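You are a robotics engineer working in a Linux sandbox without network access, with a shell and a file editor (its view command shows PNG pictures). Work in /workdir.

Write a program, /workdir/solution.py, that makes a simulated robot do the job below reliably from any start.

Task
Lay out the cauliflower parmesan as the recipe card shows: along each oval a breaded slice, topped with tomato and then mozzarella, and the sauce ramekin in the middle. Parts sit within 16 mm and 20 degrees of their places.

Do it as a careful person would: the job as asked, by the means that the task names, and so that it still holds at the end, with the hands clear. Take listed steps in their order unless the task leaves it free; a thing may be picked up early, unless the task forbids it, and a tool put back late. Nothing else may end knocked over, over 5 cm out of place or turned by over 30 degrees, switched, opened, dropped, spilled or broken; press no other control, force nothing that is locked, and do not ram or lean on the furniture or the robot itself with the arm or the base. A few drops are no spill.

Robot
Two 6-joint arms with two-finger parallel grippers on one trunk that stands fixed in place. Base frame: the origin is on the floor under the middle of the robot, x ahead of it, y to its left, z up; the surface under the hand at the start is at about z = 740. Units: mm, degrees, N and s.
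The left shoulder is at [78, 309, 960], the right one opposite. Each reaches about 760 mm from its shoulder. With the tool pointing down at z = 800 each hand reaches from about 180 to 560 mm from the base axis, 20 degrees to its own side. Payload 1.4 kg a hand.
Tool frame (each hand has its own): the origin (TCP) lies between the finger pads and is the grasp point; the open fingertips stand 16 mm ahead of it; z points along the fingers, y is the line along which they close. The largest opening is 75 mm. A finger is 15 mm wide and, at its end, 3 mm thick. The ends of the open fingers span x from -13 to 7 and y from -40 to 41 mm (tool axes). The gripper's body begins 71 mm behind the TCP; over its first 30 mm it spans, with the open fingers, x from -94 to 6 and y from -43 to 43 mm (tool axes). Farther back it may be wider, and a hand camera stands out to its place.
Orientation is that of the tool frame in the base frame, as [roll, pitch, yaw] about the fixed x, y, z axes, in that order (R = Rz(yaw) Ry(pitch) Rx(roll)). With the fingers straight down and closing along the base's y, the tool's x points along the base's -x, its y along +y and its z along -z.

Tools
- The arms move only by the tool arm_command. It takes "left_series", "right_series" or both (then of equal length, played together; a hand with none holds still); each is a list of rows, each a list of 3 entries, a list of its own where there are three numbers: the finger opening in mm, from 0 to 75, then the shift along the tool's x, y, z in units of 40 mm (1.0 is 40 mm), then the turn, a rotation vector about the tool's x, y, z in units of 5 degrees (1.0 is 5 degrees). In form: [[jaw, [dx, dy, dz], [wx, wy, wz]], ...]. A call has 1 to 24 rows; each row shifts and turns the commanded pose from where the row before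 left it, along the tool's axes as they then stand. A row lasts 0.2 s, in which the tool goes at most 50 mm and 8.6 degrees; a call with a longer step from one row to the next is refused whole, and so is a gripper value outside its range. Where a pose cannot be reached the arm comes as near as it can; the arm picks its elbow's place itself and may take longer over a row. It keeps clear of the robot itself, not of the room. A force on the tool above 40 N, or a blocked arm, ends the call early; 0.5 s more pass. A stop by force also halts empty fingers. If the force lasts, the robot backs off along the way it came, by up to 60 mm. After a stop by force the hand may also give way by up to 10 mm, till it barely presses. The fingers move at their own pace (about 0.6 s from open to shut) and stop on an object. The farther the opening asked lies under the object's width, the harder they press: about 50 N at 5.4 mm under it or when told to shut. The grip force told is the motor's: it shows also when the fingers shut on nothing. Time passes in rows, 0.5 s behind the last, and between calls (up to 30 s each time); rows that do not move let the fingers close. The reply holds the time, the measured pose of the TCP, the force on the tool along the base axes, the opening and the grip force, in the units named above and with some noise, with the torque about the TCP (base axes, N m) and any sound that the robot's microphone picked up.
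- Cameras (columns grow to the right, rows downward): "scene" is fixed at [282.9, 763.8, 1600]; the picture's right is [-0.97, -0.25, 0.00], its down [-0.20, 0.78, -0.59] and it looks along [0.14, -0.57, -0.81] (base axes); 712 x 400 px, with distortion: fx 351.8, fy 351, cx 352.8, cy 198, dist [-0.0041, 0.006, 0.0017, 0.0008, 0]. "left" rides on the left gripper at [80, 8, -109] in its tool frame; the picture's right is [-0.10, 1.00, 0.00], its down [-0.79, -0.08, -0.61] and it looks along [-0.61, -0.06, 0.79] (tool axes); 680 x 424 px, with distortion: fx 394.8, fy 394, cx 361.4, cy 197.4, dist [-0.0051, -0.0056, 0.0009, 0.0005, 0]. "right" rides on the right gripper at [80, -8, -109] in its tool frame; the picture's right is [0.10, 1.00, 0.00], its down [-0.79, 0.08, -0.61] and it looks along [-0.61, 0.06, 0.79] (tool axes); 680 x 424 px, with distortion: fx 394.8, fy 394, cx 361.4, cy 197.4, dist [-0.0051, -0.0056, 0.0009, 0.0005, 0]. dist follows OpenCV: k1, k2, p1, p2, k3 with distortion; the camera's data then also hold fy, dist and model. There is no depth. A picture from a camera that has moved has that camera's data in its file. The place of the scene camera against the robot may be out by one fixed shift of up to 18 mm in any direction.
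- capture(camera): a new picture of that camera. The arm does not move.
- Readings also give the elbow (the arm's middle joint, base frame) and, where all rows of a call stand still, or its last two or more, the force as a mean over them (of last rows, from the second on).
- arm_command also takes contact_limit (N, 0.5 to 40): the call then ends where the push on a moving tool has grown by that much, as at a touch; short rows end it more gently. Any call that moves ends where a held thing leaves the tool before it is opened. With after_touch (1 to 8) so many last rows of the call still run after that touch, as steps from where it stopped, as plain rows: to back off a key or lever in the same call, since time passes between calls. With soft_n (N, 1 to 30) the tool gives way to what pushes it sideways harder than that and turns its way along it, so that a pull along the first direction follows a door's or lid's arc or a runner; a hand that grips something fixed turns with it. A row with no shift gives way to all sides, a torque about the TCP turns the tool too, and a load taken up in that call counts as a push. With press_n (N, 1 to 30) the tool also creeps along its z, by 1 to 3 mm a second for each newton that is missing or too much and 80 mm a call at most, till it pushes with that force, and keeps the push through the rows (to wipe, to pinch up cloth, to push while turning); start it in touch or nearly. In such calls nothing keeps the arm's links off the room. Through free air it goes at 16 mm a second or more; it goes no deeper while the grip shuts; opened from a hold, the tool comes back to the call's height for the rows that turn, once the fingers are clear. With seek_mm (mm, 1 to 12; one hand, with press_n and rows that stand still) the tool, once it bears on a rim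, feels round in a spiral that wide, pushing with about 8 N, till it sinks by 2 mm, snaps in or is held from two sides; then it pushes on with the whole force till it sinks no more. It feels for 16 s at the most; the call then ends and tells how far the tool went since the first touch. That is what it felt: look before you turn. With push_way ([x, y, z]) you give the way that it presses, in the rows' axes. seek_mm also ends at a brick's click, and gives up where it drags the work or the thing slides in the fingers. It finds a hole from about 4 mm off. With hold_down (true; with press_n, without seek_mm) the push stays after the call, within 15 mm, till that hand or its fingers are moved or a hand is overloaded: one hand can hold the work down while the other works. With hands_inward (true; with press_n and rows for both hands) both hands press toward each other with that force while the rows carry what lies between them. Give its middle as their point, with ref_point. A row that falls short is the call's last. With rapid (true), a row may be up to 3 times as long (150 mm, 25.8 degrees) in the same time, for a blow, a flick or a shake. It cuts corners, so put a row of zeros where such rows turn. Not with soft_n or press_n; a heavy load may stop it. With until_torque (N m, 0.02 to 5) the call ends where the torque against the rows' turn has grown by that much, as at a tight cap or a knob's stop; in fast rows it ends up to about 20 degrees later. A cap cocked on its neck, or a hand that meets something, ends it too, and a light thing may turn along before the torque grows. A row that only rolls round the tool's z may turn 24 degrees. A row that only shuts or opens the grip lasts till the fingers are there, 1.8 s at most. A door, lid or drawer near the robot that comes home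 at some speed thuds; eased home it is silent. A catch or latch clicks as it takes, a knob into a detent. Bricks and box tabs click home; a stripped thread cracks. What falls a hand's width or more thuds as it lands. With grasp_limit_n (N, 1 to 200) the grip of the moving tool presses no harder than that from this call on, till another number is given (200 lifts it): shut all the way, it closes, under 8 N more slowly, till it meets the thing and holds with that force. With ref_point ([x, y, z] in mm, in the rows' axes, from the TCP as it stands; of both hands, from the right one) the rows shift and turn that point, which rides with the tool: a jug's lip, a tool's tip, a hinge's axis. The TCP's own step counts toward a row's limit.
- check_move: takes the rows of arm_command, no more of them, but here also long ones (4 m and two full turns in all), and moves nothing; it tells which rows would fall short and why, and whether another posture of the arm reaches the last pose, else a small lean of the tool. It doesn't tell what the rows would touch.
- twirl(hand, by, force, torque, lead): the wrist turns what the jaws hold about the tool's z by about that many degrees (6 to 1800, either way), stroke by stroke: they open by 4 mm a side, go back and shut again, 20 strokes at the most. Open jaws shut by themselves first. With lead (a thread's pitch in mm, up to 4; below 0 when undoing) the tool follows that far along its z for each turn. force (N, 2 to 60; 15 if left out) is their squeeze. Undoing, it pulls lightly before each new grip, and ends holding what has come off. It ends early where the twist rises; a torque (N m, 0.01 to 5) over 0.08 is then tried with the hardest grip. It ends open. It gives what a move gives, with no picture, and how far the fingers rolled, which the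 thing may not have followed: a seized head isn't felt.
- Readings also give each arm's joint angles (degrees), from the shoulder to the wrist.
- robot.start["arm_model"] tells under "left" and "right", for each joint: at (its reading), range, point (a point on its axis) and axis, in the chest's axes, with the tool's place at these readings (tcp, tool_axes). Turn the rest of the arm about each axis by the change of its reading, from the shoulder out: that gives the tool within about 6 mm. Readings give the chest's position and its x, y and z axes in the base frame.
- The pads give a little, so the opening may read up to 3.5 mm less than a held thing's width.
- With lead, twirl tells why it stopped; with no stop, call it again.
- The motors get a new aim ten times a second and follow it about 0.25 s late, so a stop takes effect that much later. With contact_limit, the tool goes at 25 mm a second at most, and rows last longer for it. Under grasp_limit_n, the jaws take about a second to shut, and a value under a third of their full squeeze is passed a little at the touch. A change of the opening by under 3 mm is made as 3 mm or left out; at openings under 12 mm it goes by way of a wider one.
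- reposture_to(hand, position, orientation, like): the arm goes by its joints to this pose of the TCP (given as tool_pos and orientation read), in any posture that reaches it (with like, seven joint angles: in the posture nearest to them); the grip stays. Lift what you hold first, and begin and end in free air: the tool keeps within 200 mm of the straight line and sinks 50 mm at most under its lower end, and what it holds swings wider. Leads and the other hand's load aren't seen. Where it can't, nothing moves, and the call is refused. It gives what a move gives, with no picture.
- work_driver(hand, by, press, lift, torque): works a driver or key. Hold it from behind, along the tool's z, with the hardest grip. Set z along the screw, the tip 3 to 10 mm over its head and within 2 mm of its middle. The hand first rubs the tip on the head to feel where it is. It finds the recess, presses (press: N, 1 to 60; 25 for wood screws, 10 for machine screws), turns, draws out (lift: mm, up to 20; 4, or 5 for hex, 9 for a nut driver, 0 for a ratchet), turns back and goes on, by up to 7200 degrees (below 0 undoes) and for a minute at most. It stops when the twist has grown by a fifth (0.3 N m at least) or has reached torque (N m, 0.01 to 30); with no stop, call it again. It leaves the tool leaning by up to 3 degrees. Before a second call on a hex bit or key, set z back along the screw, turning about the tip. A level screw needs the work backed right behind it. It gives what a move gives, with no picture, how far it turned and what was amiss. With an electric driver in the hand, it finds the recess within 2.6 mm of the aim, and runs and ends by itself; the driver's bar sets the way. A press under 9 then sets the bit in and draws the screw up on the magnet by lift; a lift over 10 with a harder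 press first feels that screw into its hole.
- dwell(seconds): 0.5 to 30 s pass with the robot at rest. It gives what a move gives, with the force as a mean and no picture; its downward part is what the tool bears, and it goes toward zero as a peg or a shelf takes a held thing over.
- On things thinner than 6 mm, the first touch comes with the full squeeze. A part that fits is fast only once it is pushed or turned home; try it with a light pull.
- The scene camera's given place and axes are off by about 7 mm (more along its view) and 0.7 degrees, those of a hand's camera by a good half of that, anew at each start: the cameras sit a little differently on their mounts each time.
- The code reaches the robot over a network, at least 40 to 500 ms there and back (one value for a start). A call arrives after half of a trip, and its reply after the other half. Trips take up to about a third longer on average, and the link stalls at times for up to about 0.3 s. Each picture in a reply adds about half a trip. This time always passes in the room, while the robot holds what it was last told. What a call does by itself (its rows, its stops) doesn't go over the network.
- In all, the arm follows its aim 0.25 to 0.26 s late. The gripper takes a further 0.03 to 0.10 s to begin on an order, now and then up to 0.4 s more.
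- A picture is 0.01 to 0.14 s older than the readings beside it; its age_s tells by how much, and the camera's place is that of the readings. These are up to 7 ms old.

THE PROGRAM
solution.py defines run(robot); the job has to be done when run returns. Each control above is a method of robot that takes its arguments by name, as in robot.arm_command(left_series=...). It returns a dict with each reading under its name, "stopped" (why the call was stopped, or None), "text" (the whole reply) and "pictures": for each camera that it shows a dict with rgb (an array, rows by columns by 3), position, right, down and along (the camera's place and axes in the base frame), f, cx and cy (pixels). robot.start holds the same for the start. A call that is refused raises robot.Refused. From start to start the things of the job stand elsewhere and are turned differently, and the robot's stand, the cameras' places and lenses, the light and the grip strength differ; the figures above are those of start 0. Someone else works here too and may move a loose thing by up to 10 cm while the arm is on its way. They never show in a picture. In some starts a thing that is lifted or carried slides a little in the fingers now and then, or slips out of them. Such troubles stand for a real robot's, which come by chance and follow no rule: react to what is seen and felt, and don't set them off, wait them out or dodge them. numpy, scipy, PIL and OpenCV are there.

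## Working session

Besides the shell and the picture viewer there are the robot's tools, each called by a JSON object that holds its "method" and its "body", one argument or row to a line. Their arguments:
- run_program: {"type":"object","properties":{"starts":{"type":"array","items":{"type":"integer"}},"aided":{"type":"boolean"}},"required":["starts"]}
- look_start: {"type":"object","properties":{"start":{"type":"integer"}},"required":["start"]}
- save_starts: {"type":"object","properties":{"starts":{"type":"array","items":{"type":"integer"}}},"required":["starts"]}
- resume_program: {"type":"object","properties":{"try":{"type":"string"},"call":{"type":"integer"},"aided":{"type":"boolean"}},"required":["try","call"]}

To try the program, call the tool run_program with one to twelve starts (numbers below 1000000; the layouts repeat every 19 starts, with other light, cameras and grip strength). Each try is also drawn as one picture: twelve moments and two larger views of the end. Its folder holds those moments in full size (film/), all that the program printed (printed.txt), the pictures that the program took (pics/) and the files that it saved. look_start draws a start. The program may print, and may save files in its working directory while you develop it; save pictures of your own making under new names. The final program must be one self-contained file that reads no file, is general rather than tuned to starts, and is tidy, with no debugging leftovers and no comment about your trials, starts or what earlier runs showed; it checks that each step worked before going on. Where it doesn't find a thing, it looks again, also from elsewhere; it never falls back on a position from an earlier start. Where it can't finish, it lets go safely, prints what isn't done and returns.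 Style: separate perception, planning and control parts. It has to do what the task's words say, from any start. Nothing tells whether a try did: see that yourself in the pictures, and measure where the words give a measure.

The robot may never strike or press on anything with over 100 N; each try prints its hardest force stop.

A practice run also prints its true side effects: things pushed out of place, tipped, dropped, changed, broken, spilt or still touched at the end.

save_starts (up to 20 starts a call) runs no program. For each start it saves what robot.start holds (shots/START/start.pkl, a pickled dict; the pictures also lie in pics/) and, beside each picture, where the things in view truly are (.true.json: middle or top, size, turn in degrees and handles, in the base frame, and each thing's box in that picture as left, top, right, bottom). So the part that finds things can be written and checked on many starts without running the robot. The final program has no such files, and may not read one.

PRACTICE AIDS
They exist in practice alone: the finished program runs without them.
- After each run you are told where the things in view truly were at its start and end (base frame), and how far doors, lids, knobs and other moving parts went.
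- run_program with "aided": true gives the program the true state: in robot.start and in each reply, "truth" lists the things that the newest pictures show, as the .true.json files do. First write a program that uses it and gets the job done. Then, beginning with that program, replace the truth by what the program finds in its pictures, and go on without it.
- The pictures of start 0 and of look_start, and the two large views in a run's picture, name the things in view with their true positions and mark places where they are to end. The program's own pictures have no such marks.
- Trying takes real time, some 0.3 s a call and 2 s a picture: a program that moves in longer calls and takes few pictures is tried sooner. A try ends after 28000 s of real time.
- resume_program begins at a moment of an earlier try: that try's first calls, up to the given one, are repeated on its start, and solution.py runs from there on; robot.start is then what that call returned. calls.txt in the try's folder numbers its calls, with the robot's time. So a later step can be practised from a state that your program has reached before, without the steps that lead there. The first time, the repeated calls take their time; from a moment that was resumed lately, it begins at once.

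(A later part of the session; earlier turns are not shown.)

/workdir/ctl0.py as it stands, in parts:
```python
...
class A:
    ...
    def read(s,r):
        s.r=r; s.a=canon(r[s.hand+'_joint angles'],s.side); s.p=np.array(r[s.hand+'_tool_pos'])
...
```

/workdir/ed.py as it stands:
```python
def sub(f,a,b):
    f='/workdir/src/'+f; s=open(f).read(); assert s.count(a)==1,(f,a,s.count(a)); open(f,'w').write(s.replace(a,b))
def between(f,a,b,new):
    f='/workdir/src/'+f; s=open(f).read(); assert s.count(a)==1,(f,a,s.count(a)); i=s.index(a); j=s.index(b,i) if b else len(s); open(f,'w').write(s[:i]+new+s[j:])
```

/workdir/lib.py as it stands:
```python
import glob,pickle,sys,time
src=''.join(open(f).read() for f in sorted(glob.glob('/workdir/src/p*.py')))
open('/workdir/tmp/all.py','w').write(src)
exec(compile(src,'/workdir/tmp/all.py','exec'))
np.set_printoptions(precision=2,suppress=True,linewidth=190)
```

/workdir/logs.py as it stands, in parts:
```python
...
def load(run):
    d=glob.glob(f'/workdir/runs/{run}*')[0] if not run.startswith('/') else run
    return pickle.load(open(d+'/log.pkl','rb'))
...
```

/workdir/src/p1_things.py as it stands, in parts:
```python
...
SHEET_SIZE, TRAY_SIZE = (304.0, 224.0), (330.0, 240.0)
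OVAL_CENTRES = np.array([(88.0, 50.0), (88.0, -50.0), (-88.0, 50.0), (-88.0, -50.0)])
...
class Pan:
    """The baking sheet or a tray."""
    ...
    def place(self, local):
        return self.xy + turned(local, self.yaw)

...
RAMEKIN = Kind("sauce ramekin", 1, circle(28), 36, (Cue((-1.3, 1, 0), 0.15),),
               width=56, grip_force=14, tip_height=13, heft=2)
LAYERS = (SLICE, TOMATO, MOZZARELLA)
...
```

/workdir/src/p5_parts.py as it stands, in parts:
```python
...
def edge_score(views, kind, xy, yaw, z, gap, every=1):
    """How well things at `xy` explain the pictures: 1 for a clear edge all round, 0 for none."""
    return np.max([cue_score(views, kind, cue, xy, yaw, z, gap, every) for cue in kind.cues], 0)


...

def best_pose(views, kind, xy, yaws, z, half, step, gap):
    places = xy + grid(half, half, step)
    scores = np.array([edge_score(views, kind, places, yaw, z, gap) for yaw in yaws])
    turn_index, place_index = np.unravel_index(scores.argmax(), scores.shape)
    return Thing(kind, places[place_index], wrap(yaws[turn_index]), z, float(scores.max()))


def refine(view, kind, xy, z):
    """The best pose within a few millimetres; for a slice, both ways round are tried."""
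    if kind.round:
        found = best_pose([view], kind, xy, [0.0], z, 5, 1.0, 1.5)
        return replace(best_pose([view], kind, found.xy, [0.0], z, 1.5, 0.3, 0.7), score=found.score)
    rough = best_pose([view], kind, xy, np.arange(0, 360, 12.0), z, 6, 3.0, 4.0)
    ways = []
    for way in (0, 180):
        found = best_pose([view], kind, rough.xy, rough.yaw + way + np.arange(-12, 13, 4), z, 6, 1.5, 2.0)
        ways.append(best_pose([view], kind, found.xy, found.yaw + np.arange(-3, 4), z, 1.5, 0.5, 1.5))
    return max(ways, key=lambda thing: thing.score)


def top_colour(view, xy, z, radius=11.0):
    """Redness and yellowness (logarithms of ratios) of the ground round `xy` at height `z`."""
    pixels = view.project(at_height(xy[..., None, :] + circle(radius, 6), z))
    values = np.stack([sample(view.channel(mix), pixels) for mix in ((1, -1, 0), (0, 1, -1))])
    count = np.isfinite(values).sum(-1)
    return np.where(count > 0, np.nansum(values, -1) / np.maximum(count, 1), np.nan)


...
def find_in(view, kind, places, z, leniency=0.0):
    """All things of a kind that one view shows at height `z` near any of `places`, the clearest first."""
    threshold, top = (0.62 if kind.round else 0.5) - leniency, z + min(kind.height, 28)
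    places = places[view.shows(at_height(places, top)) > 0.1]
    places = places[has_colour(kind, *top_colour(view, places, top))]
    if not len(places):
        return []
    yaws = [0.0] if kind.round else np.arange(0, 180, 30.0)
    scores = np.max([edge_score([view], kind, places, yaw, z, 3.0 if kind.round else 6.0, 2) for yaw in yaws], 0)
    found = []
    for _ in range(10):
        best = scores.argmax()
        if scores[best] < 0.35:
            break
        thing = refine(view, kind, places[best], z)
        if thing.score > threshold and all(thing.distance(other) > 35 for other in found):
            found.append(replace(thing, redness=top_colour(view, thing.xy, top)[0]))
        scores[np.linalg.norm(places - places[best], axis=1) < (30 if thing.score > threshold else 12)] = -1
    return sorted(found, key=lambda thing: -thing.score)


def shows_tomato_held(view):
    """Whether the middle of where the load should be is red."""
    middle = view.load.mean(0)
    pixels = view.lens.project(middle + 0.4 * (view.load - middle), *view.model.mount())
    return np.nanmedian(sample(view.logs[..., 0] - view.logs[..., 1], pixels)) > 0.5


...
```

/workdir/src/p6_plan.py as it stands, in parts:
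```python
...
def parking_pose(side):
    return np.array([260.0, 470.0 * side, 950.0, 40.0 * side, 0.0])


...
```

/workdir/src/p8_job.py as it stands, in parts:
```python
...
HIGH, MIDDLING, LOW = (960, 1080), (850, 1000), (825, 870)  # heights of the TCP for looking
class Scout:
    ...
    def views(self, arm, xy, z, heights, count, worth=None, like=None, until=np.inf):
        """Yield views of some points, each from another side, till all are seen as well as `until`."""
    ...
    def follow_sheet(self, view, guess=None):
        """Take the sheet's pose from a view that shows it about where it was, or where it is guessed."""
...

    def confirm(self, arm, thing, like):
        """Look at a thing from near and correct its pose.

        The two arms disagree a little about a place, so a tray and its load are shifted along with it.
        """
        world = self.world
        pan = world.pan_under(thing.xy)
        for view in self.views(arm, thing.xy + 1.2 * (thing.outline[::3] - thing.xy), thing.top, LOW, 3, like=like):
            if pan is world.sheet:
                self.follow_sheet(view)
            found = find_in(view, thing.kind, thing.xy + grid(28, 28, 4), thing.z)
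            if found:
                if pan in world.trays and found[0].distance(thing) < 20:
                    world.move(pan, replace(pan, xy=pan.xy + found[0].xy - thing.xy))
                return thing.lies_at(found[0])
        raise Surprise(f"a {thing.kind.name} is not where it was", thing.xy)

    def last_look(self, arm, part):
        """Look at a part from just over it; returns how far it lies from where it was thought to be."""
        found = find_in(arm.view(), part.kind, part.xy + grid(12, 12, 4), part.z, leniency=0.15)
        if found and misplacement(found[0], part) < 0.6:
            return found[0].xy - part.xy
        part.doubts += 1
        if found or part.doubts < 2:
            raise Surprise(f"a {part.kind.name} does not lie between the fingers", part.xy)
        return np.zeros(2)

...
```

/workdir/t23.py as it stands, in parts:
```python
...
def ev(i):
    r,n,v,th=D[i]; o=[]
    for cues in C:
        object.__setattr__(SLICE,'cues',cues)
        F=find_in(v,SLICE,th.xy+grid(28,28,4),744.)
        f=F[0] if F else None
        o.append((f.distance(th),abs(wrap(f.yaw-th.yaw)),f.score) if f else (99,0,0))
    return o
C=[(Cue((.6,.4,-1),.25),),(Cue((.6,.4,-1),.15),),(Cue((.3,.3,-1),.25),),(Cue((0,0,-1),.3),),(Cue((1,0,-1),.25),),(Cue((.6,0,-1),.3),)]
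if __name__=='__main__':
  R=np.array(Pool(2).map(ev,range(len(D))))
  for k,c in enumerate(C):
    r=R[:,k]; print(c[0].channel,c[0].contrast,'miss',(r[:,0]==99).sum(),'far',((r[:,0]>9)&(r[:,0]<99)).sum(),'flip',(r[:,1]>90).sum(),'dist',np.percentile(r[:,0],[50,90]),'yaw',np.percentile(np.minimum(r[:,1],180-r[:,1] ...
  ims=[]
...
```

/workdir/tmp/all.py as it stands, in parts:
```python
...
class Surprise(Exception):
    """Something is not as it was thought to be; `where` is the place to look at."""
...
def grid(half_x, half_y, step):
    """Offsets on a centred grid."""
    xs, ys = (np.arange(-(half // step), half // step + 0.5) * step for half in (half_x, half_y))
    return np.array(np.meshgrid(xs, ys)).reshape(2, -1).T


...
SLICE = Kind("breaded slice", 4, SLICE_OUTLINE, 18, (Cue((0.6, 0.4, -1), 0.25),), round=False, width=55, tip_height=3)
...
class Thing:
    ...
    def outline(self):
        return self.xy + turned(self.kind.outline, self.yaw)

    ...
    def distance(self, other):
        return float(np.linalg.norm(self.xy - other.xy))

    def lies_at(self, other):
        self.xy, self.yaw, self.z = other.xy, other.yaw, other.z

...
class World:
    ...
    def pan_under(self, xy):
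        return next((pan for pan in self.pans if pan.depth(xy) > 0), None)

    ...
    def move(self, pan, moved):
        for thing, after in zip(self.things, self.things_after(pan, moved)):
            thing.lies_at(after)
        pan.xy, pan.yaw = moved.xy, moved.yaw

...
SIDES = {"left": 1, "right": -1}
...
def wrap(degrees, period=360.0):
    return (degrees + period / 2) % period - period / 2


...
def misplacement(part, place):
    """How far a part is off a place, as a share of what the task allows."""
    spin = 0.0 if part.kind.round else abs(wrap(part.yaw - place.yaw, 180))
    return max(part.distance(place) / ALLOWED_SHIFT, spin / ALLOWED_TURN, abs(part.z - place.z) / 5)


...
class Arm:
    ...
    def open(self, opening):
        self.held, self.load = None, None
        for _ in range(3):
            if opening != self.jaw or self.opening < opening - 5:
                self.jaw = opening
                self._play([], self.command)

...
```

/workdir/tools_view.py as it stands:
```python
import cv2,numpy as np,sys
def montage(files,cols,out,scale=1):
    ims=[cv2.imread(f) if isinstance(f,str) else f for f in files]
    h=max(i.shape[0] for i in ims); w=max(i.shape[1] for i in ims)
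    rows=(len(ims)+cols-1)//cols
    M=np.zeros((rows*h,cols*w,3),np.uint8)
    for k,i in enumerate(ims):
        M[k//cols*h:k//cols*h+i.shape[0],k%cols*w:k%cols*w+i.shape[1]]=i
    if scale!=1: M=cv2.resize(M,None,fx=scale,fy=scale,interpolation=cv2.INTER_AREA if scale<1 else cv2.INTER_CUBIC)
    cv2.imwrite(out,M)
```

View /workdir/tmp/a.png

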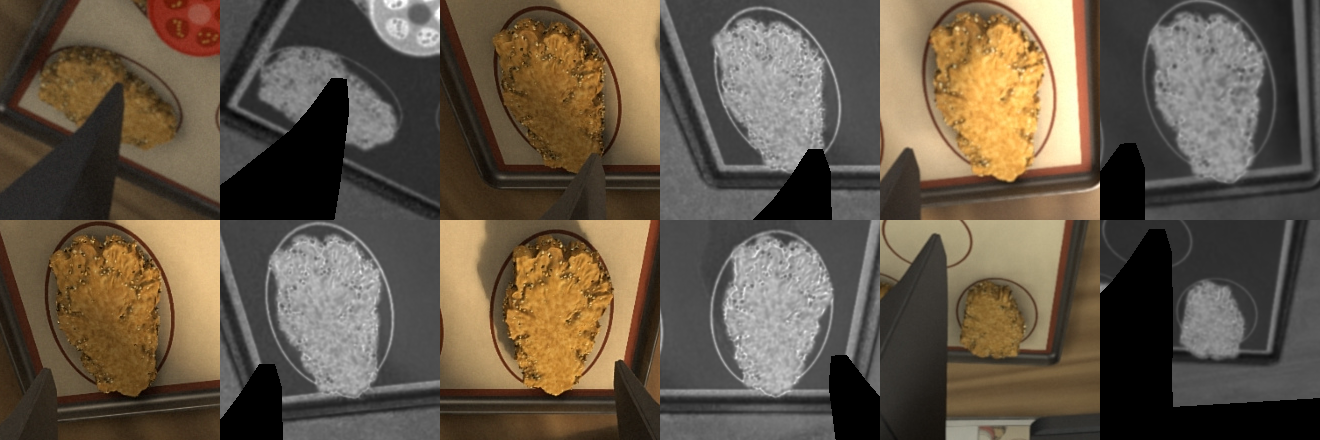

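```bash
cd /workdir && python - <<'E'
from ed import *
between('p5_parts.py','''    ways = []
    for way in (0, 180):''','''def top_colour''','''    ways = []
    for way in (0, 180):
        found = best_pose([view], kind, rough.xy, rough.yaw + way + np.arange(-12, 13, 4), z, 6, 1.5, G[0])
        ways.append(best_pose([view], kind, found.xy, found.yaw + np.arange(-3, 4), z, 1.5, 0.5, G[1]))
    return max(ways, key=lambda thing: thing.score)


''')
sub('p5_parts.py','''    scores = np.array([edge_score(views, kind, places, yaw, z, gap) for yaw in yaws])
''','''    scores = np.mean([[edge_score(views, kind, places, yaw, z, gap) for yaw in yaws] for gap in gaps], 0)
''')
sub('p5_parts.py','def best_pose(views, kind, xy, yaws, z, half, step, gap):','def best_pose(views, kind, xy, yaws, z, half, step, *gaps):')
sub('p5_parts.py','G[0])','*G[0])')
sub('p5_parts.py','G[1]))','*G[1]))')
between('p5_parts.py','''    found = []
    for _ in range(10):''','''def shows_tomato_held''','''    candidates = []
    while scores.max() > 0.35 and len(candidates) < 12:
        best = places[scores.argmax()]
        candidates.append(refine(view, kind, best, z))
        scores[np.linalg.norm(places - best, axis=1) < (30 if candidates[-1].score > 0.75 else 12)] = -1
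    found = []
    for thing in sorted(candidates, key=lambda thing: -thing.score):
        if thing.score > threshold and all(thing.distance(other) > 35 for other in found):
            found.append(replace(thing, redness=top_colour(view, thing.xy, top)[0]))
    return found


''')
s=open('t23.py').read()
s=s.replace("object.__setattr__(SLICE,'cues',cues)","import lib; lib.G=cues").replace("print(c[0].channel,c[0].contrast,","print(c,")
i=s.index("C=[("); j=s.index("if __name__")
s=s[:i]+"C=[((2,),(1.5,)),((3,),(3,)),((2,5),(2,5)),((1.5,4.5),(1.5,4.5)),((2.5,6),(1.5,3.5,6))]\n"+s[j:]
open('t23.py','w').write(s)
E
time python t23.py
```

```text
56
((2,), (1.5,)) miss 1 far 0 flip 0 dist [1.69 3.2 ] yaw [1.29 2.59 3.19] score [0.   0.75 0.83]
((3,), (3,)) miss 0 far 1 flip 1 dist [1.58 3.2 ] yaw [1.95 3.04 4.99] score [0.66 0.89 0.94]
((2, 5), (2, 5)) miss 0 far 1 flip 1 dist [1.58 2.98] yaw [1.83 2.89 3.55] score [0.63 0.86 0.91]
((1.5, 4.5), (1.5, 4.5)) miss 0 far 1 flip 1 dist [1.8  3.44] yaw [1.22 2.59 3.19] score [0.58 0.81 0.88]
((2.5, 6), (1.5, 3.5, 6)) miss 0 far 1 flip 1 dist [1.69 3.2 ] yaw [1.43 2.59 3.17] score [0.61 0.83 0.89]
4 302 [99.  0.  0.]
0 338 [0.5  2.57 0.69]
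3 168 [1.12 1.98 0.71]
1 167 [3.35 0.22 0.72]
2 164 [2.92 1.23 0.73]
0 248 [1.12 2.59 0.74]
real	0m32.775s
user	0m58.498s
sys	0m0.472s
```

```bash
cd /workdir && python - <<'E'
from ed import *
between('p5_parts.py','''    rough = best_pose([view], kind, xy, np.arange(0, 360''','''def top_colour''','''    rough = best_pose([view], kind, xy, np.arange(0, 360, 12.0), z, 12, 4.0, 5.0)
    ways = []
    for way in (0, 180):
        found = best_pose([view], kind, rough.xy, rough.yaw + way + np.arange(-12, 13, 4), z, 8, 2.0, 3.0)
        ways.append(best_pose([view], kind, found.xy, found.yaw + np.arange(-3, 4), z, 2.1, 0.7, 1.5, 4.5))
    return max(ways, key=lambda thing: thing.score)


''')
sub('p5_parts.py','threshold, top = (0.62 if kind.round else 0.5) - leniency, z','threshold, top = 0.62 - leniency, z')
sub('p5_parts.py','(30 if candidates[-1].score > 0.75 else 12)','(30 if candidates[-1].score > 0.8 else 14)')
between('p8_job.py','''    def confirm(self, arm, thing, like):''','''    def last_look''','''    def confirm(self, arm, thing, like):
        """Look at a thing from near and correct its pose; a large correction needs a second view.

        The two arms disagree a little about a place, so a tray and its load are shifted along with it.
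        """
        world = self.world
        pan, seen = world.pan_under(thing.xy), False
        for view in self.views(arm, thing.xy + 1.2 * (thing.outline[::3] - thing.xy), thing.top, LOW, 3, like=like):
            if pan is world.sheet:
                self.follow_sheet(view)
            for found in find_in(view, thing.kind, thing.xy + grid(28, 28, 4), thing.z)[:1]:
                as_thought = misplacement(found, thing) < 0.45 and (thing.kind.round or abs(wrap(found.yaw - thing.yaw)) < 90)
                if pan in world.trays and found.distance(thing) < 20:
                    world.move(pan, replace(pan, xy=pan.xy + found.xy - thing.xy))
                thing.lies_at(found)
                if as_thought:
                    return
                seen = True
        if not seen:
            raise Surprise(f"a {thing.kind.name} is not where it was", thing.xy)

''')
s=open('t23.py').read()
i=s.index("C=[("); j=s.index("if __name__")
s=s[:i]+"C=[0]\n"+s[j:]
open('t23.py','w').write(s)
E
time python t23.py; python build.py dev
```

```text
56
0 miss 0 far 0 flip 0 dist [1.48 3.  ] yaw [1.25 2.59 3.05] score [0.76 0.83 0.88]
3 173 [1.43 1.05 0.76]
3 188 [1.57 1.99 0.8 ]
0 338 [0.1  1.57 0.81]
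3 168 [0.92 0.98 0.81]
2 164 [3.04 1.23 0.82]
0 305 [1.43 2.69 0.82]
1866 lines
real	0m7.306s
user	0m11.784s
sys	0m0.381s
```

{"method": "run_program", "body": {
  "starts": [3,4,5,14],
  "aided": true
}}

```text
start 3: the program ran to its end; ended at 1136 s after 489 calls; force stops 0; side effects: none; picture: runs/015_start3/film.png
truly, at the start (base frame, mm): lined baking sheet middle [436.0, 87.0, 747.0], turned -96.0 degrees; breaded cauliflower slice middle [366.0, 479.0, 753.0], turned -93.0 degrees; tomato slice middle [340.0, -264.0, 749.0], turned -89.0 degrees; vegan mozzarella slice middle [339.0, -191.0, 749.0], turned -89.0 degrees; breaded cauliflower slice middle [351.0, 362.0, 753.0], turned 80.0 degrees; tomato slice middle [439.0, -189.0, 749.0], turned -39.0 degrees; vegan mozzarella slice middle [341.0, -337.0, 749.0], turned -89.0 degrees; breaded cauliflower slice middle [466.0, 467.0, 753.0], turned 87.0 degrees; tomato slice middle [441.0, -335.0, 749.0], turned 11.0 degrees; vegan mozzarella slice middle [440.0, -262.0, 749.0], turned -89.0 degrees; breaded cauliflower slice middle [450.0, 350.0, 753.0], turned -100.0 degrees; tomato slice middle [540.0, -260.0, 749.0], turned 61.0 degrees; vegan mozzarella slice middle [541.0, -333.0, 749.0], turned -89.0 degrees; sauce ramekin middle [554.0, 335.0, 762.0], turned -97.0 degrees; cauliflower tray middle [463.0, 407.0, 747.0], turned -97.0 degrees; topping tray middle [440.0, -262.0, 747.0], turned -89.0 degrees
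truly, at the end (base frame, mm): lined baking sheet middle [436.0, 87.0, 747.0], turned -96.0 degrees; breaded cauliflower slice middle [395.0, 177.0, 753.0], turned -98.0 degrees; tomato slice middle [396.0, 180.0, 767.0], turned -47.0 degrees; vegan mozzarella slice middle [491.0, 171.0, 778.0], turned -46.0 degrees; breaded cauliflower slice middle [378.0, 1.0, 753.0], turned -97.0 degrees; tomato slice middle [492.0, 173.0, 767.0], turned 4.0 degrees; vegan mozzarella slice middle [378.0, 6.0, 778.0], turned -57.0 degrees; breaded cauliflower slice middle [476.0, -6.0, 753.0], turned -97.0 degrees; tomato slice middle [380.0, 5.0, 767.0], turned 114.0 degrees; vegan mozzarella slice middle [398.0, 181.0, 778.0], turned -45.0 degrees; breaded cauliflower slice middle [494.0, 168.0, 753.0], turned -102.0 degrees; tomato slice middle [480.0, -5.0, 767.0], turned 94.0 degrees; vegan mozzarella slice middle [480.0, -4.0, 778.0], turned -85.0 degrees; sauce ramekin middle [437.0, 87.0, 762.0], turned -147.0 degrees; cauliflower tray middle [463.0, 407.0, 747.0], turned -97.0 degrees; topping tray middle [440.0, -262.0, 747.0], turned -89.0 degrees
All parts are in place.
calls 489 time 1135.9 cpu 32

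start 4: the program ran to its end; ended at 1288 s after 542 calls; force stops 0; side effects: none; picture: runs/015_start4/film.png
truly, at the start (base frame, mm): lined baking sheet middle [483.0, 92.0, 747.0], turned -79.0 degrees; breaded cauliflower slice middle [382.0, 486.0, 753.0], turned -87.0 degrees; tomato slice middle [335.0, -249.0, 749.0], turned -92.0 degrees; vegan mozzarella slice middle [338.0, -176.0, 749.0], turned -92.0 degrees; breaded cauliflower slice middle [380.0, 368.0, 753.0], turned 86.0 degrees; tomato slice middle [438.0, -180.0, 749.0], turned -42.0 degrees; vegan mozzarella slice middle [332.0, -321.0, 749.0], turned -92.0 degrees; breaded cauliflower slice middle [482.0, 484.0, 753.0], turned 93.0 degrees; tomato slice middle [432.0, -326.0, 749.0], turned 8.0 degrees; vegan mozzarella slice middle [435.0, -253.0, 749.0], turned -92.0 degrees; breaded cauliflower slice middle [480.0, 366.0, 753.0], turned -94.0 degrees; tomato slice middle [535.0, -257.0, 749.0], turned 58.0 degrees; vegan mozzarella slice middle [532.0, -330.0, 749.0], turned -92.0 degrees; sauce ramekin middle [585.0, 363.0, 762.0], turned -91.0 degrees; cauliflower tray middle [486.0, 425.0, 747.0], turned -91.0 degrees; topping tray middle [435.0, -253.0, 747.0], turned -92.0 degrees
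truly, at the end (base frame, mm): lined baking sheet middle [483.0, 92.0, 747.0], turned -79.0 degrees; breaded cauliflower slice middle [415.0, 167.0, 753.0], turned -79.0 degrees; tomato slice middle [416.0, 166.0, 767.0], turned -53.0 degrees; vegan mozzarella slice middle [517.0, 188.0, 778.0], turned -43.0 degrees; breaded cauliflower slice middle [547.0, 15.0, 753.0], turned -82.0 degrees; tomato slice middle [511.0, 190.0, 767.0], turned -4.0 degrees; vegan mozzarella slice middle [453.0, -3.0, 778.0], turned -94.0 degrees; breaded cauliflower slice middle [516.0, 187.0, 753.0], turned -77.0 degrees; tomato slice middle [457.0, 0.0, 767.0], turned -3.0 degrees; vegan mozzarella slice middle [417.0, 167.0, 778.0], turned -47.0 degrees; breaded cauliflower slice middle [453.0, -8.0, 753.0], turned -83.0 degrees; tomato slice middle [548.0, 15.0, 767.0], turned 87.0 degrees; vegan mozzarella slice middle [554.0, 18.0, 778.0], turned -103.0 degrees; sauce ramekin middle [482.0, 94.0, 762.0], turned -153.0 degrees; topping tray middle [436.0, -253.0, 747.0], turned -92.0 degrees; cauliflower tray middle [486.0, 425.0, 747.0], turned -91.0 degrees
Looking again: a breaded slice slipped out.
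Looking again: a breaded slice slipped out.
Looking again: a sauce ramekin slipped out.
All parts are in place.
calls 542 time 1287.5 cpu 46

start 5: the program ran to its end; ended at 1187 s after 532 calls; force stops 0; side effects: none; picture: runs/015_start5/film.png
truly, at the start (base frame, mm): lined baking sheet middle [391.0, 205.0, 747.0], turned 172.0 degrees; breaded cauliflower slice middle [323.0, 547.0, 753.0], turned -84.0 degrees; tomato slice middle [304.0, -112.0, 749.0], turned -93.0 degrees; vegan mozzarella slice middle [308.0, -39.0, 749.0], turned -93.0 degrees; breaded cauliflower slice middle [327.0, 430.0, 753.0], turned 89.0 degrees; tomato slice middle [408.0, -44.0, 749.0], turned -43.0 degrees; vegan mozzarella slice middle [300.0, -184.0, 749.0], turned -93.0 degrees; breaded cauliflower slice middle [424.0, 550.0, 753.0], turned 96.0 degrees; tomato slice middle [400.0, -190.0, 749.0], turned 7.0 degrees; vegan mozzarella slice middle [404.0, -117.0, 749.0], turned -93.0 degrees; breaded cauliflower slice middle [427.0, 432.0, 753.0], turned -91.0 degrees; tomato slice middle [503.0, -123.0, 749.0], turned 57.0 degrees; vegan mozzarella slice middle [499.0, -196.0, 749.0], turned -93.0 degrees; sauce ramekin middle [532.0, 434.0, 762.0], turned -88.0 degrees; cauliflower tray middle [430.0, 491.0, 747.0], turned -88.0 degrees; unbreaded cauliflower slice middle [528.0, 546.0, 752.0], turned -80.0 degrees
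truly, at the end (base frame, mm): lined baking sheet middle [391.0, 205.0, 747.0], turned 172.0 degrees; breaded cauliflower slice middle [312.0, 268.0, 753.0], turned -9.0 degrees; tomato slice middle [312.0, 269.0, 767.0], turned -42.0 degrees; vegan mozzarella slice middle [312.0, 268.0, 778.0], turned -52.0 degrees; breaded cauliflower slice middle [298.0, 166.0, 753.0], turned -9.0 degrees; tomato slice middle [488.0, 242.0, 767.0], turned 8.0 degrees; vegan mozzarella slice middle [469.0, 145.0, 778.0], turned -52.0 degrees; breaded cauliflower slice middle [486.0, 242.0, 753.0], turned -11.0 degrees; tomato slice middle [299.0, 173.0, 767.0], turned 19.0 degrees; vegan mozzarella slice middle [486.0, 243.0, 778.0], turned -51.0 degrees; breaded cauliflower slice middle [474.0, 143.0, 753.0], turned -8.0 degrees; tomato slice middle [471.0, 144.0, 767.0], turned 88.0 degrees; vegan mozzarella slice middle [300.0, 174.0, 778.0], turned -71.0 degrees; sauce ramekin middle [392.0, 205.0, 762.0], turned -128.0 degrees; cauliflower tray middle [430.0, 491.0, 747.0], turned -88.0 degrees; unbreaded cauliflower slice middle [528.0, 546.0, 752.0], turned -80.0 degrees
Looking again: a breaded slice does not lie between the fingers.
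Looking again: the fingers do not get down beside a mozzarella slice.
All parts are in place.
calls 532 time 1187.3 cpu 35

start 14: the program ran to its end; ended at 1082 s after 493 calls; force stops 0; side effects: none; picture: runs/015_start14/film.png
truly, at the start (base frame, mm): lined baking sheet middle [489.0, 231.0, 747.0], turned -83.0 degrees; breaded cauliflower slice middle [342.0, 612.0, 753.0], turned -88.0 degrees; tomato slice middle [341.0, -114.0, 749.0], turned -93.0 degrees; vegan mozzarella slice middle [345.0, -41.0, 749.0], turned -93.0 degrees; breaded cauliflower slice middle [337.0, 494.0, 753.0], turned 85.0 degrees; tomato slice middle [445.0, -46.0, 749.0], turned -43.0 degrees; vegan mozzarella slice middle [338.0, -186.0, 749.0], turned -93.0 degrees; breaded cauliflower slice middle [442.0, 608.0, 753.0], turned 92.0 degrees; tomato slice middle [438.0, -191.0, 749.0], turned 7.0 degrees; vegan mozzarella slice middle [441.0, -118.0, 749.0], turned -93.0 degrees; breaded cauliflower slice middle [437.0, 490.0, 753.0], turned -95.0 degrees; tomato slice middle [541.0, -123.0, 749.0], turned 57.0 degrees; vegan mozzarella slice middle [538.0, -196.0, 749.0], turned -93.0 degrees; sauce ramekin middle [542.0, 485.0, 762.0], turned -92.0 degrees; cauliflower tray middle [444.0, 549.0, 747.0], turned -92.0 degrees; unbreaded cauliflower slice middle [546.0, 597.0, 752.0], turned -84.0 degrees
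truly, at the end (base frame, mm): lined baking sheet middle [489.0, 231.0, 747.0], turned -83.0 degrees; breaded cauliflower slice middle [428.0, 310.0, 753.0], turned -85.0 degrees; tomato slice middle [427.0, 312.0, 767.0], turned -65.0 degrees; vegan mozzarella slice middle [431.0, 313.0, 778.0], turned -34.0 degrees; breaded cauliflower slice middle [451.0, 136.0, 753.0], turned -85.0 degrees; vegan mozzarella slice middle [548.0, 149.0, 778.0], turned -46.0 degrees; breaded cauliflower slice middle [549.0, 150.0, 753.0], turned -84.0 degrees; tomato slice middle [550.0, 149.0, 767.0], turned 63.0 degrees; tomato slice middle [452.0, 141.0, 767.0], turned 85.0 degrees; vegan mozzarella slice middle [452.0, 142.0, 778.0], turned -76.0 degrees; sauce ramekin middle [488.0, 231.0, 762.0], turned -122.0 degrees; cauliflower tray middle [444.0, 549.0, 747.0], turned -92.0 degrees; unbreaded cauliflower slice middle [546.0, 597.0, 752.0], turned -84.0 degrees
All parts are in place.
calls 493 time 1082.1 cpu 32
```

View /workdir/runs/015_start14/film.png

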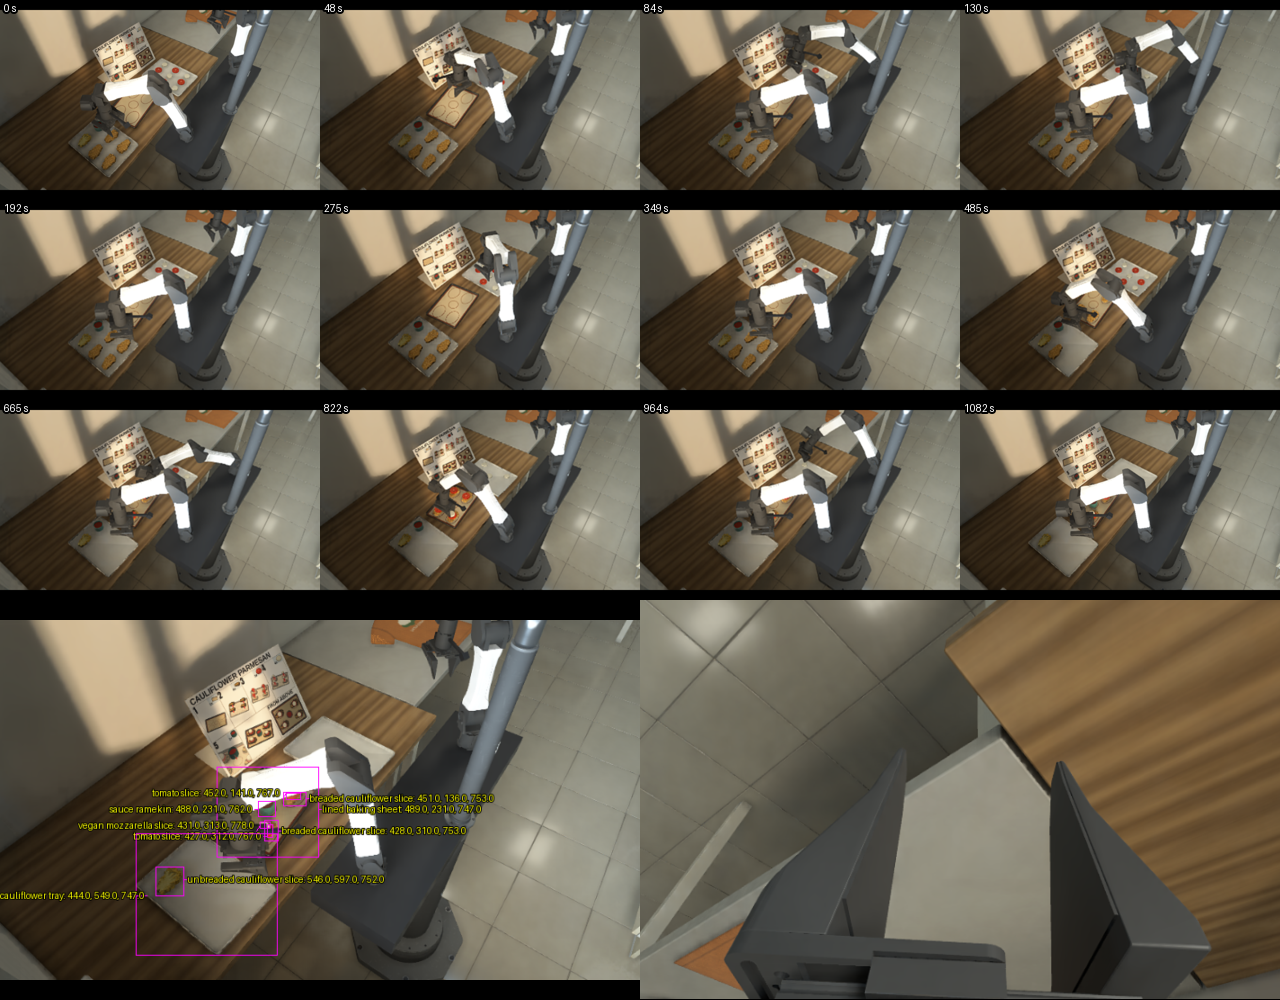

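```bash
cd /workdir && ls runs/015_start14 runs/015_start14/film; tail -3 runs/015_start14/printed.txt | cut -c1-200; tail -2 runs/015_start14/calls.txt | cut -c1-200; python t14.py 015_start3 015_start4 015_start5 015_start14 | cut -c1-200; for r in 3 4 5 14; do grep " grip " runs/015_start$r/trace.txt | awk '{printf "%s/%s ", $3,$4} END {print ""}'; done
```

```text
runs/015_start14:
calls.txt
film
film.png
log.pkl
pics
printed.txt
solution.py
trace.txt

runs/015_start14/film:
00_0s.png
01_48s.png
02_84s.png
03_130s.png
04_192s.png
05_275s.png
06_349s.png
07_485s.png
08_665s.png
09_822s.png
10_964s.png
11_1082s.png
All parts are in place.
calls 493 time 1082.1 cpu 32
492 1079.1 s arm_command
493 1082.1 s arm_command
go         j3  20- 42 n  48  side med 1.9 p95 4.6 max 7.8 | z mean   0.9 sd 2.5 min -10.5 max  7.9
go         j3  42- 55 n  76  side med 1.9 p95 4.2 max 8.3 | z mean   0.9 sd 1.6 min  -3.8 max  5.3
go         j3  55- 75 n 128  side med 1.7 p95 3.4 max 4.0 | z mean   0.5 sd 1.4 min  -4.5 max  4.5
go         j3  75-140 n 306  side med 1.4 p95 2.9 max 4.3 | z mean  -0.1 sd 1.1 min  -4.2 max  3.8
shift-up   j3  20- 42 n  11  side med 2.0 p95 3.1 max 3.1 | z mean   1.6 sd 3.9 min  -4.1 max  7.6
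shift-up   j3  42- 55 n  24  side med 2.3 p95 3.7 max 4.0 | z mean   1.2 sd 3.5 min  -5.0 max 11.2
shift-up   j3  55- 75 n  20  side med 1.8 p95 3.7 max 4.9 | z mean   0.5 sd 3.2 min  -6.2 max  6.6
shift-up   j3  75-140 n  58  side med 1.4 p95 4.6 max 5.8 | z mean  -0.6 sd 1.8 min  -3.7 max  3.8
shift-down j3  20- 42 n  21  side med 1.6 p95 3.6 max 5.2 | z mean   0.7 sd 2.5 min  -4.1 max  6.3
shift-down j3  42- 55 n  47  side med 2.1 p95 3.9 max 6.2 | z mean   0.7 sd 2.8 min  -7.7 max  5.2
shift-down j3  55- 75 n  40  side med 1.6 p95 3.7 max 4.6 | z mean   0.9 sd 2.1 min  -3.0 max  6.0
shift-down j3  75-140 n 115  side med 1.4 p95 3.5 max 4.8 | z mean   1.0 sd 1.6 min  -2.2 max  8.8
nudge      j3  20- 42 n   9  side med 1.8 p95 5.4 max 6.8 | z mean   1.1 sd 1.0 min  -0.5 max  3.1
nudge      j3  42- 55 n  34  side med 2.0 p95 3.4 max 3.6 | z mean   0.5 sd 2.5 min -11.6 max  3.8
nudge      j3  55- 75 n  15  side med 1.6 p95 2.6 max 2.7 | z mean  -1.3 sd 2.1 min  -4.7 max  3.6
nudge      j3  75-140 n  44  side med 1.1 p95 3.1 max 3.5 | z mean  -0.1 sd 1.5 min  -4.1 max  4.3
t3 161 shift-d -18 err [ 1.  -3.   8.8] q [50. 80. 46.] dq [ 1.2  0.  -1.3] lead [ 1.6 -0.4 -0.8] -> [ 2.6 -0.4 -1.1] b
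t4 159 shift-d -28 err [4.4 1.3 5.2] q [54. 68. 58.] dq [ 3.1 -0.2 -2.7] lead [-2.1  0.6 -0.8] -> [ 1.9  0.1 -0.6] -
t4 162 shift-d -30 err [3.9 2.2 6. ] q [57. 68. 56.] dq [ 3.   0.  -3.1] lead [1.5 0.1 1.2] -> [ 2.1 -0.1 -0.4] -
t5 395 shift-d -23 err [ 0.9 -2.   6.3] q [72. 38. 54.] dq [ 1.7  0.4 -2.1] lead [ 1.9 -0.3 -0.9] -> [ 2.4 -0.4 -0.9] -
t5 452 nudge  -2 err [ 4.4 -5.1  1. ] q [72. 39. 52.] dq [ 0.3 -0.2 -2.5] lead [ 2.1 -0.2 -3.3] -> [ 2.1 -0.  -1.9] -
14 283 shift-d -20 err [0.4 3.6 6.2] q [71. 38. 45.] dq [ 1.2  0.7 -2.1] lead [ 2.4 -0.9 -0.6] -> [ 2.7 -1.  -0.4] t
14 299 shift-d -36 err [-3.8  4.9 -7.7] q [68. 50. 27.] dq [ 4.3  0.9 -2.9] lead [-2.6  1.4 -2. ] -> [ 1.5 -1.  -1.8] -
14 343 nudge   0 err [ -3.6   0.1 -11.6] q [63. 52. 54.] dq [1.3 0.1 0.7] lead [ 2.3 -0.8 -0.3] -> [ 1.  -0.9  1.2] t
14 398 shift-d -34 err [-2.9  1.6 -6.2] q [69. 42. 47.] dq [ 4.4  0.2 -2.9] lead [ 2.1  0.  -0.9] -> [ 1.3 -0.4 -1.6] -
52.3/5.0 55.4/2.5 52.6/3.8 52.3/20.9 48.4/1.1 46.4/1.6 46.8/1.4 46.4/2.0 39.4/6.9 39.8/7.8 40.2/3.8 39.8/7.3 55.8/18.0 39.8/6.6 
54.9/2.7 54.8/4.0 53.5/3.6 51.8/6.7 53.4/7.3 52.4/3.8 48.2/1.0 46.8/1.3 48.2/2.5 47.0/1.9 40.5/3.9 39.8/4.0 40.1/3.6 40.1/3.7 55.7/9.9 55.3/14.8 
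54.0/4.8 54.4/6.1 51.8/6.5 51.8/7.6 54.0/6.3 48.2/1.9 46.8/1.5 48.2/1.3 46.4/2.3 40.0/6.5 39.6/4.7 40.0/6.1 40.0/7.4 55.4/14.6 
52.3/5.9 51.8/6.6 55.3/2.8 54.2/5.5 48.4/1.9 46.5/1.9 48.2/1.0 47.8/0.9 48.1/1.3 40.2/4.8 39.7/5.7 39.1/6.5 39.9/4.4 39.9/3.1 55.5/14.6 
```

```bash
cd /workdir && grep -B4 -A1 "slipped out" runs/015_start4/trace.txt | cut -c1-170; python - <<'E'
from logs import *
start,L=load('015_start4')
for i,l in enumerate(L):
    if l[0]=='call' and l[4].get('stopped') and l[3].get('grasp_limit_n')!=200:
        for m in L[i-2:i+3]:
            if m[0]=='call': r=m[4]; print(m[1],m[2],r['time_s'],r['left_tool_pos'],r['left_grip_width'],r['left_finger_force'],(r['stopped'] or '')[:150],r.get('sound'))
start,L=load('015_start3')
for l in L:
    if l[0]=='call' and l[4].get('left_finger_force',0)>9: print(l[1],l[3],l[4]['left_finger_force'],l[4]['left_grip_width'],end='; ')
E
```

```text
   #135 look [ 0.7 -0.7]
   #137 down [503.6 458.6 763.5] gap [2.1 1.6 3.3] w 75.0 0.1
   #138 grip 54.9 2.7
   #139 STOP stopped in row 6 (left hand): the held thing left the tool; the commanded pose is now the  []
Looking again: a breaded slice slipped out.
#142 survey [503.9 457.5]
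--
   #161 look [ 0.  -1.3]
   #163 down [503.6 460.6 763.5] gap [ 0.9 -0.1  1.5] w 75.0 0.0
   #164 grip 54.8 4.0
   #165 STOP stopped in row 10 (left hand): the held thing left the tool; the commanded pose is now the []
Looking again: a breaded slice slipped out.
#167 survey [503.2 459.2]
--
   #484 look [-1.3  0.6]
   #485 down [596.9 334.5 774.1] gap [-0.9  1.   4.1] w 74.8 0.1
   #486 grip 55.7 9.9
   #487 STOP stopped in row 12 (left hand): the held thing left the tool; the commanded pose is now the []
Looking again: a sauce ramekin slipped out.
#489 survey [599.9 335. ]
138 arm_command 370.9 [481.2, 474.4, 758.6] 54.9 2.7  None
139 arm_command 373.2 [484.4, 475.9, 795.3] 38.4 0.0 stopped in row 6 (left hand): the held thing left the tool; the commanded pose is now the measured one None
140 dwell 375.5 [484.1, 476.3, 794.8] 0.0 2.6  None
141 arm_command 377.0 [484.1, 476.4, 794.8] 75.0 0.1  None
164 arm_command 433.9 [481.7, 477.6, 759.6] 54.8 4.0  None
165 arm_command 437.4 [483.0, 477.5, 826.7] 35.0 0.1 stopped in row 10 (left hand): the held thing left the tool; the commanded pose is now the measured one None
166 dwell 439.6 [482.9, 477.8, 826.3] 0.0 10.0  None
167 arm_command 441.1 [482.9, 477.8, 826.3] 74.8 0.1  None
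332 arm_command 812.8 [243.7, 476.5, 952.4] 74.4 0.0  None
333 arm_command 814.0 [243.7, 476.5, 952.4] 74.4 0.0  None
334 arm_command 815.2 [243.6, 476.6, 952.4] 74.4 0.1 stopped in row 1 (right hand): the held thing left the tool; the commanded pose is now the measured one NoneTraceback (most recent call last):
  File "<stdin>", line 6, in <module>
KeyError: 'time_s'
```

```bash
cd /workdir && cat > t24.py <<'E'
from logs import *
for run in sys.argv[1:]:
  start,L=load(run); C=[l for l in L if l[0]=='call' and l[2]!='capture']
  for i,l in enumerate(C):
    if l[3].get('grasp_limit_n',200)<200:
        h=min(SIDES,key=lambda h:l[4][h+'_tool_pos'][2]); s=[]
        for m in C[i:i+9]:
            if m[4][h+'_grip_width']>59: break
            s.append('%.1f/%.1f'%(m[4][h+'_grip_width'],m[4][h+'_finger_force']))
        if l[3]['grasp_limit_n']!=3: print(run[-2:],l[1],l[3]['grasp_limit_n'],' '.join(s))
E
python t24.py 015_start3 015_start4 015_start5
```

```text
t3 134 4.0 52.3/5.0 52.3/5.7 51.9/2.6 51.9/3.8 51.9/3.6 51.9/3.3 51.9/3.6 51.9/3.4
t3 154 4.0 55.4/2.5 51.9/6.4 51.9/6.0 51.9/6.8 51.9/5.4 51.9/5.9 51.9/6.1
t3 174 4.0 52.6/3.8 52.6/3.2 52.6/4.0 52.6/3.7 52.6/3.5 52.6/3.6 52.6/3.6
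t3 194 4.0 52.3/20.9 53.0/8.2 53.0/8.3 53.0/9.0 53.0/8.0 53.0/8.3 53.0/8.4
t3 408 14 55.8/18.0 55.8/17.9 55.8/18.0 55.8/17.6 55.8/17.8 55.8/18.3 55.8/17.4 55.8/17.8
t4 138 4.0 54.9/2.7 38.4/0.0 0.0/2.6
t4 164 4.0 54.8/4.0 35.0/0.1 0.0/10.0
t4 187 4.0 53.5/3.6 53.5/4.0 53.5/3.8 53.5/4.0 53.5/3.9 53.5/3.6 53.5/3.7 53.5/3.8
t4 210 4.0 51.8/6.7 51.8/6.5 51.6/5.3 51.6/4.9 51.6/4.5 51.6/4.9 51.6/5.4 51.6/5.4 51.6/5.2
t4 233 4.0 53.4/7.3 53.4/7.4 52.7/3.6 52.7/3.9 52.7/3.6 52.7/4.1 52.7/3.7 52.7/3.5 52.6/3.4
t4 257 4.0 52.4/3.8 52.4/4.1 52.4/4.1 52.4/4.0 52.4/4.5 52.4/3.5 52.4/4.1 52.4/3.7
t4 486 14 55.7/9.9 39.2/0.0 0.8/0.0
t4 508 14 55.3/14.8 55.3/14.9 55.2/14.0 55.2/14.7 55.2/14.0 55.2/14.1
t5 141 4.0 54.0/4.8 54.0/4.6 54.0/5.2 54.0/5.0 54.0/5.1 54.0/5.3 54.0/4.6
t5 181 4.0 54.4/6.1 54.7/6.0 54.7/6.0 54.7/6.2 54.7/6.3 54.7/6.3 54.7/6.6 54.7/6.6 54.4/5.9
t5 204 4.0 51.8/6.5 51.8/6.8 51.8/6.5 51.8/7.0 51.8/6.8 51.8/6.2 51.8/6.2 51.8/6.3
t5 226 4.0 51.8/7.6 51.8/7.4 51.8/7.8 51.8/6.9 51.8/7.5 51.8/6.8 51.8/7.1
t5 247 4.0 54.0/6.3 54.0/6.7 54.0/6.9 54.0/6.5 54.0/6.0 54.0/6.4 54.0/6.1
t5 502 14 55.4/14.6 55.4/14.5 55.4/14.8 55.4/14.1 55.4/15.2 55.4/14.0 55.4/14.9
```

```bash
cd /workdir && python - <<'E'
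from ed import *
sub('p6_plan.py','''    return np.array([260.0, 470.0 * side, 950.0, 40.0 * side, 0.0])''','''    return np.array([170.0, 560.0, 950.0, 68.0, 0.0] if side > 0 else [260.0, -470.0, 950.0, -40.0, 0.0])''')
sub('p1_things.py','grip_force=14','grip_force=20')
E
cat > ev.py <<'E'
from logs import *
import re
def judge(T):
    S=[t for t in T if t['name'][:5]=='lined'][0]; S=Pan(SHEET_SIZE,np.array(S['centre'][:2]),S['yaw']); out=[]
    for nm,z in (('bread',753),('tomat',767),('vegan',778),('sauce',762)):
        P=S.place(OVAL_CENTRES) if nm!='sauce' else [S.xy]; TT=[t for t in T if t['name'][:5]==nm]
        e=[min([np.linalg.norm(p-t['centre'][:2])+99*(abs(t['centre'][2]-z)>2 or t['tilt']>5) for t in TT]+[999]) for p in P]
        out.append('%s %.1f'%(nm[0],max(e)))
        if nm=='bread': out.append('yaw %.0f%s'%(max(abs(wrap(t['yaw']-S.yaw,180)) for t in TT),'' if np.ptp([abs(wrap(t['yaw']-S.yaw))>90 for t in TT]*np.ones(1))==0 else ' FLIP'))
    return ' '.join(out)
for d in sorted(sum((glob.glob(f'runs/{r}*') for r in sys.argv[1:]),[])):
    start,L=pickle.load(open(d+'/log.pkl','rb')); V=[l for l in L if l[0]=='view']
    last=max(l[1] for l in L if l[0]=='move' and l[2]['held']); T={}
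    for l in V:
        if l[1]>last and l[2]['truth']:
            for t in l[2]['truth']: T[(t['name'],tuple(np.round(np.array(t['centre'])/6)))]=t
    tr=open(d+'/trace.txt').read(); F=max(np.linalg.norm(l[4][h+'_force']) for l in L if l[0]=='call' and l[2]!='capture' for h in SIDES)
    print(d[5:],judge(list(T.values())) if T else '','| picks',len(re.findall(r'#\d+ grip',tr)),'views',len(V),'maxF %.0f'%F,'sounds',{l[4]['sound'] for l in L if l[0]=='call' and l[4].get('sound')} or '')
E
python ev.py 015; python build.py dev
```

```text
015_start14 b 2.7 yaw 5 t 3.9 v 4.8 s 1.0 | picks 15 views 114 maxF 8 sounds 
015_start3 b 3.8 yaw 6 t 4.7 v 4.3 s 1.0 | picks 14 views 113 maxF 8 sounds 
015_start4 b 4.7 yaw 4 t 7.4 v 5.9 s 2.2 | picks 16 views 124 maxF 12 sounds 
015_start5 b 2.8 yaw 3 t 5.7 v 7.0 s 1.0 | picks 14 views 121 maxF 9 sounds 
1866 lines
```

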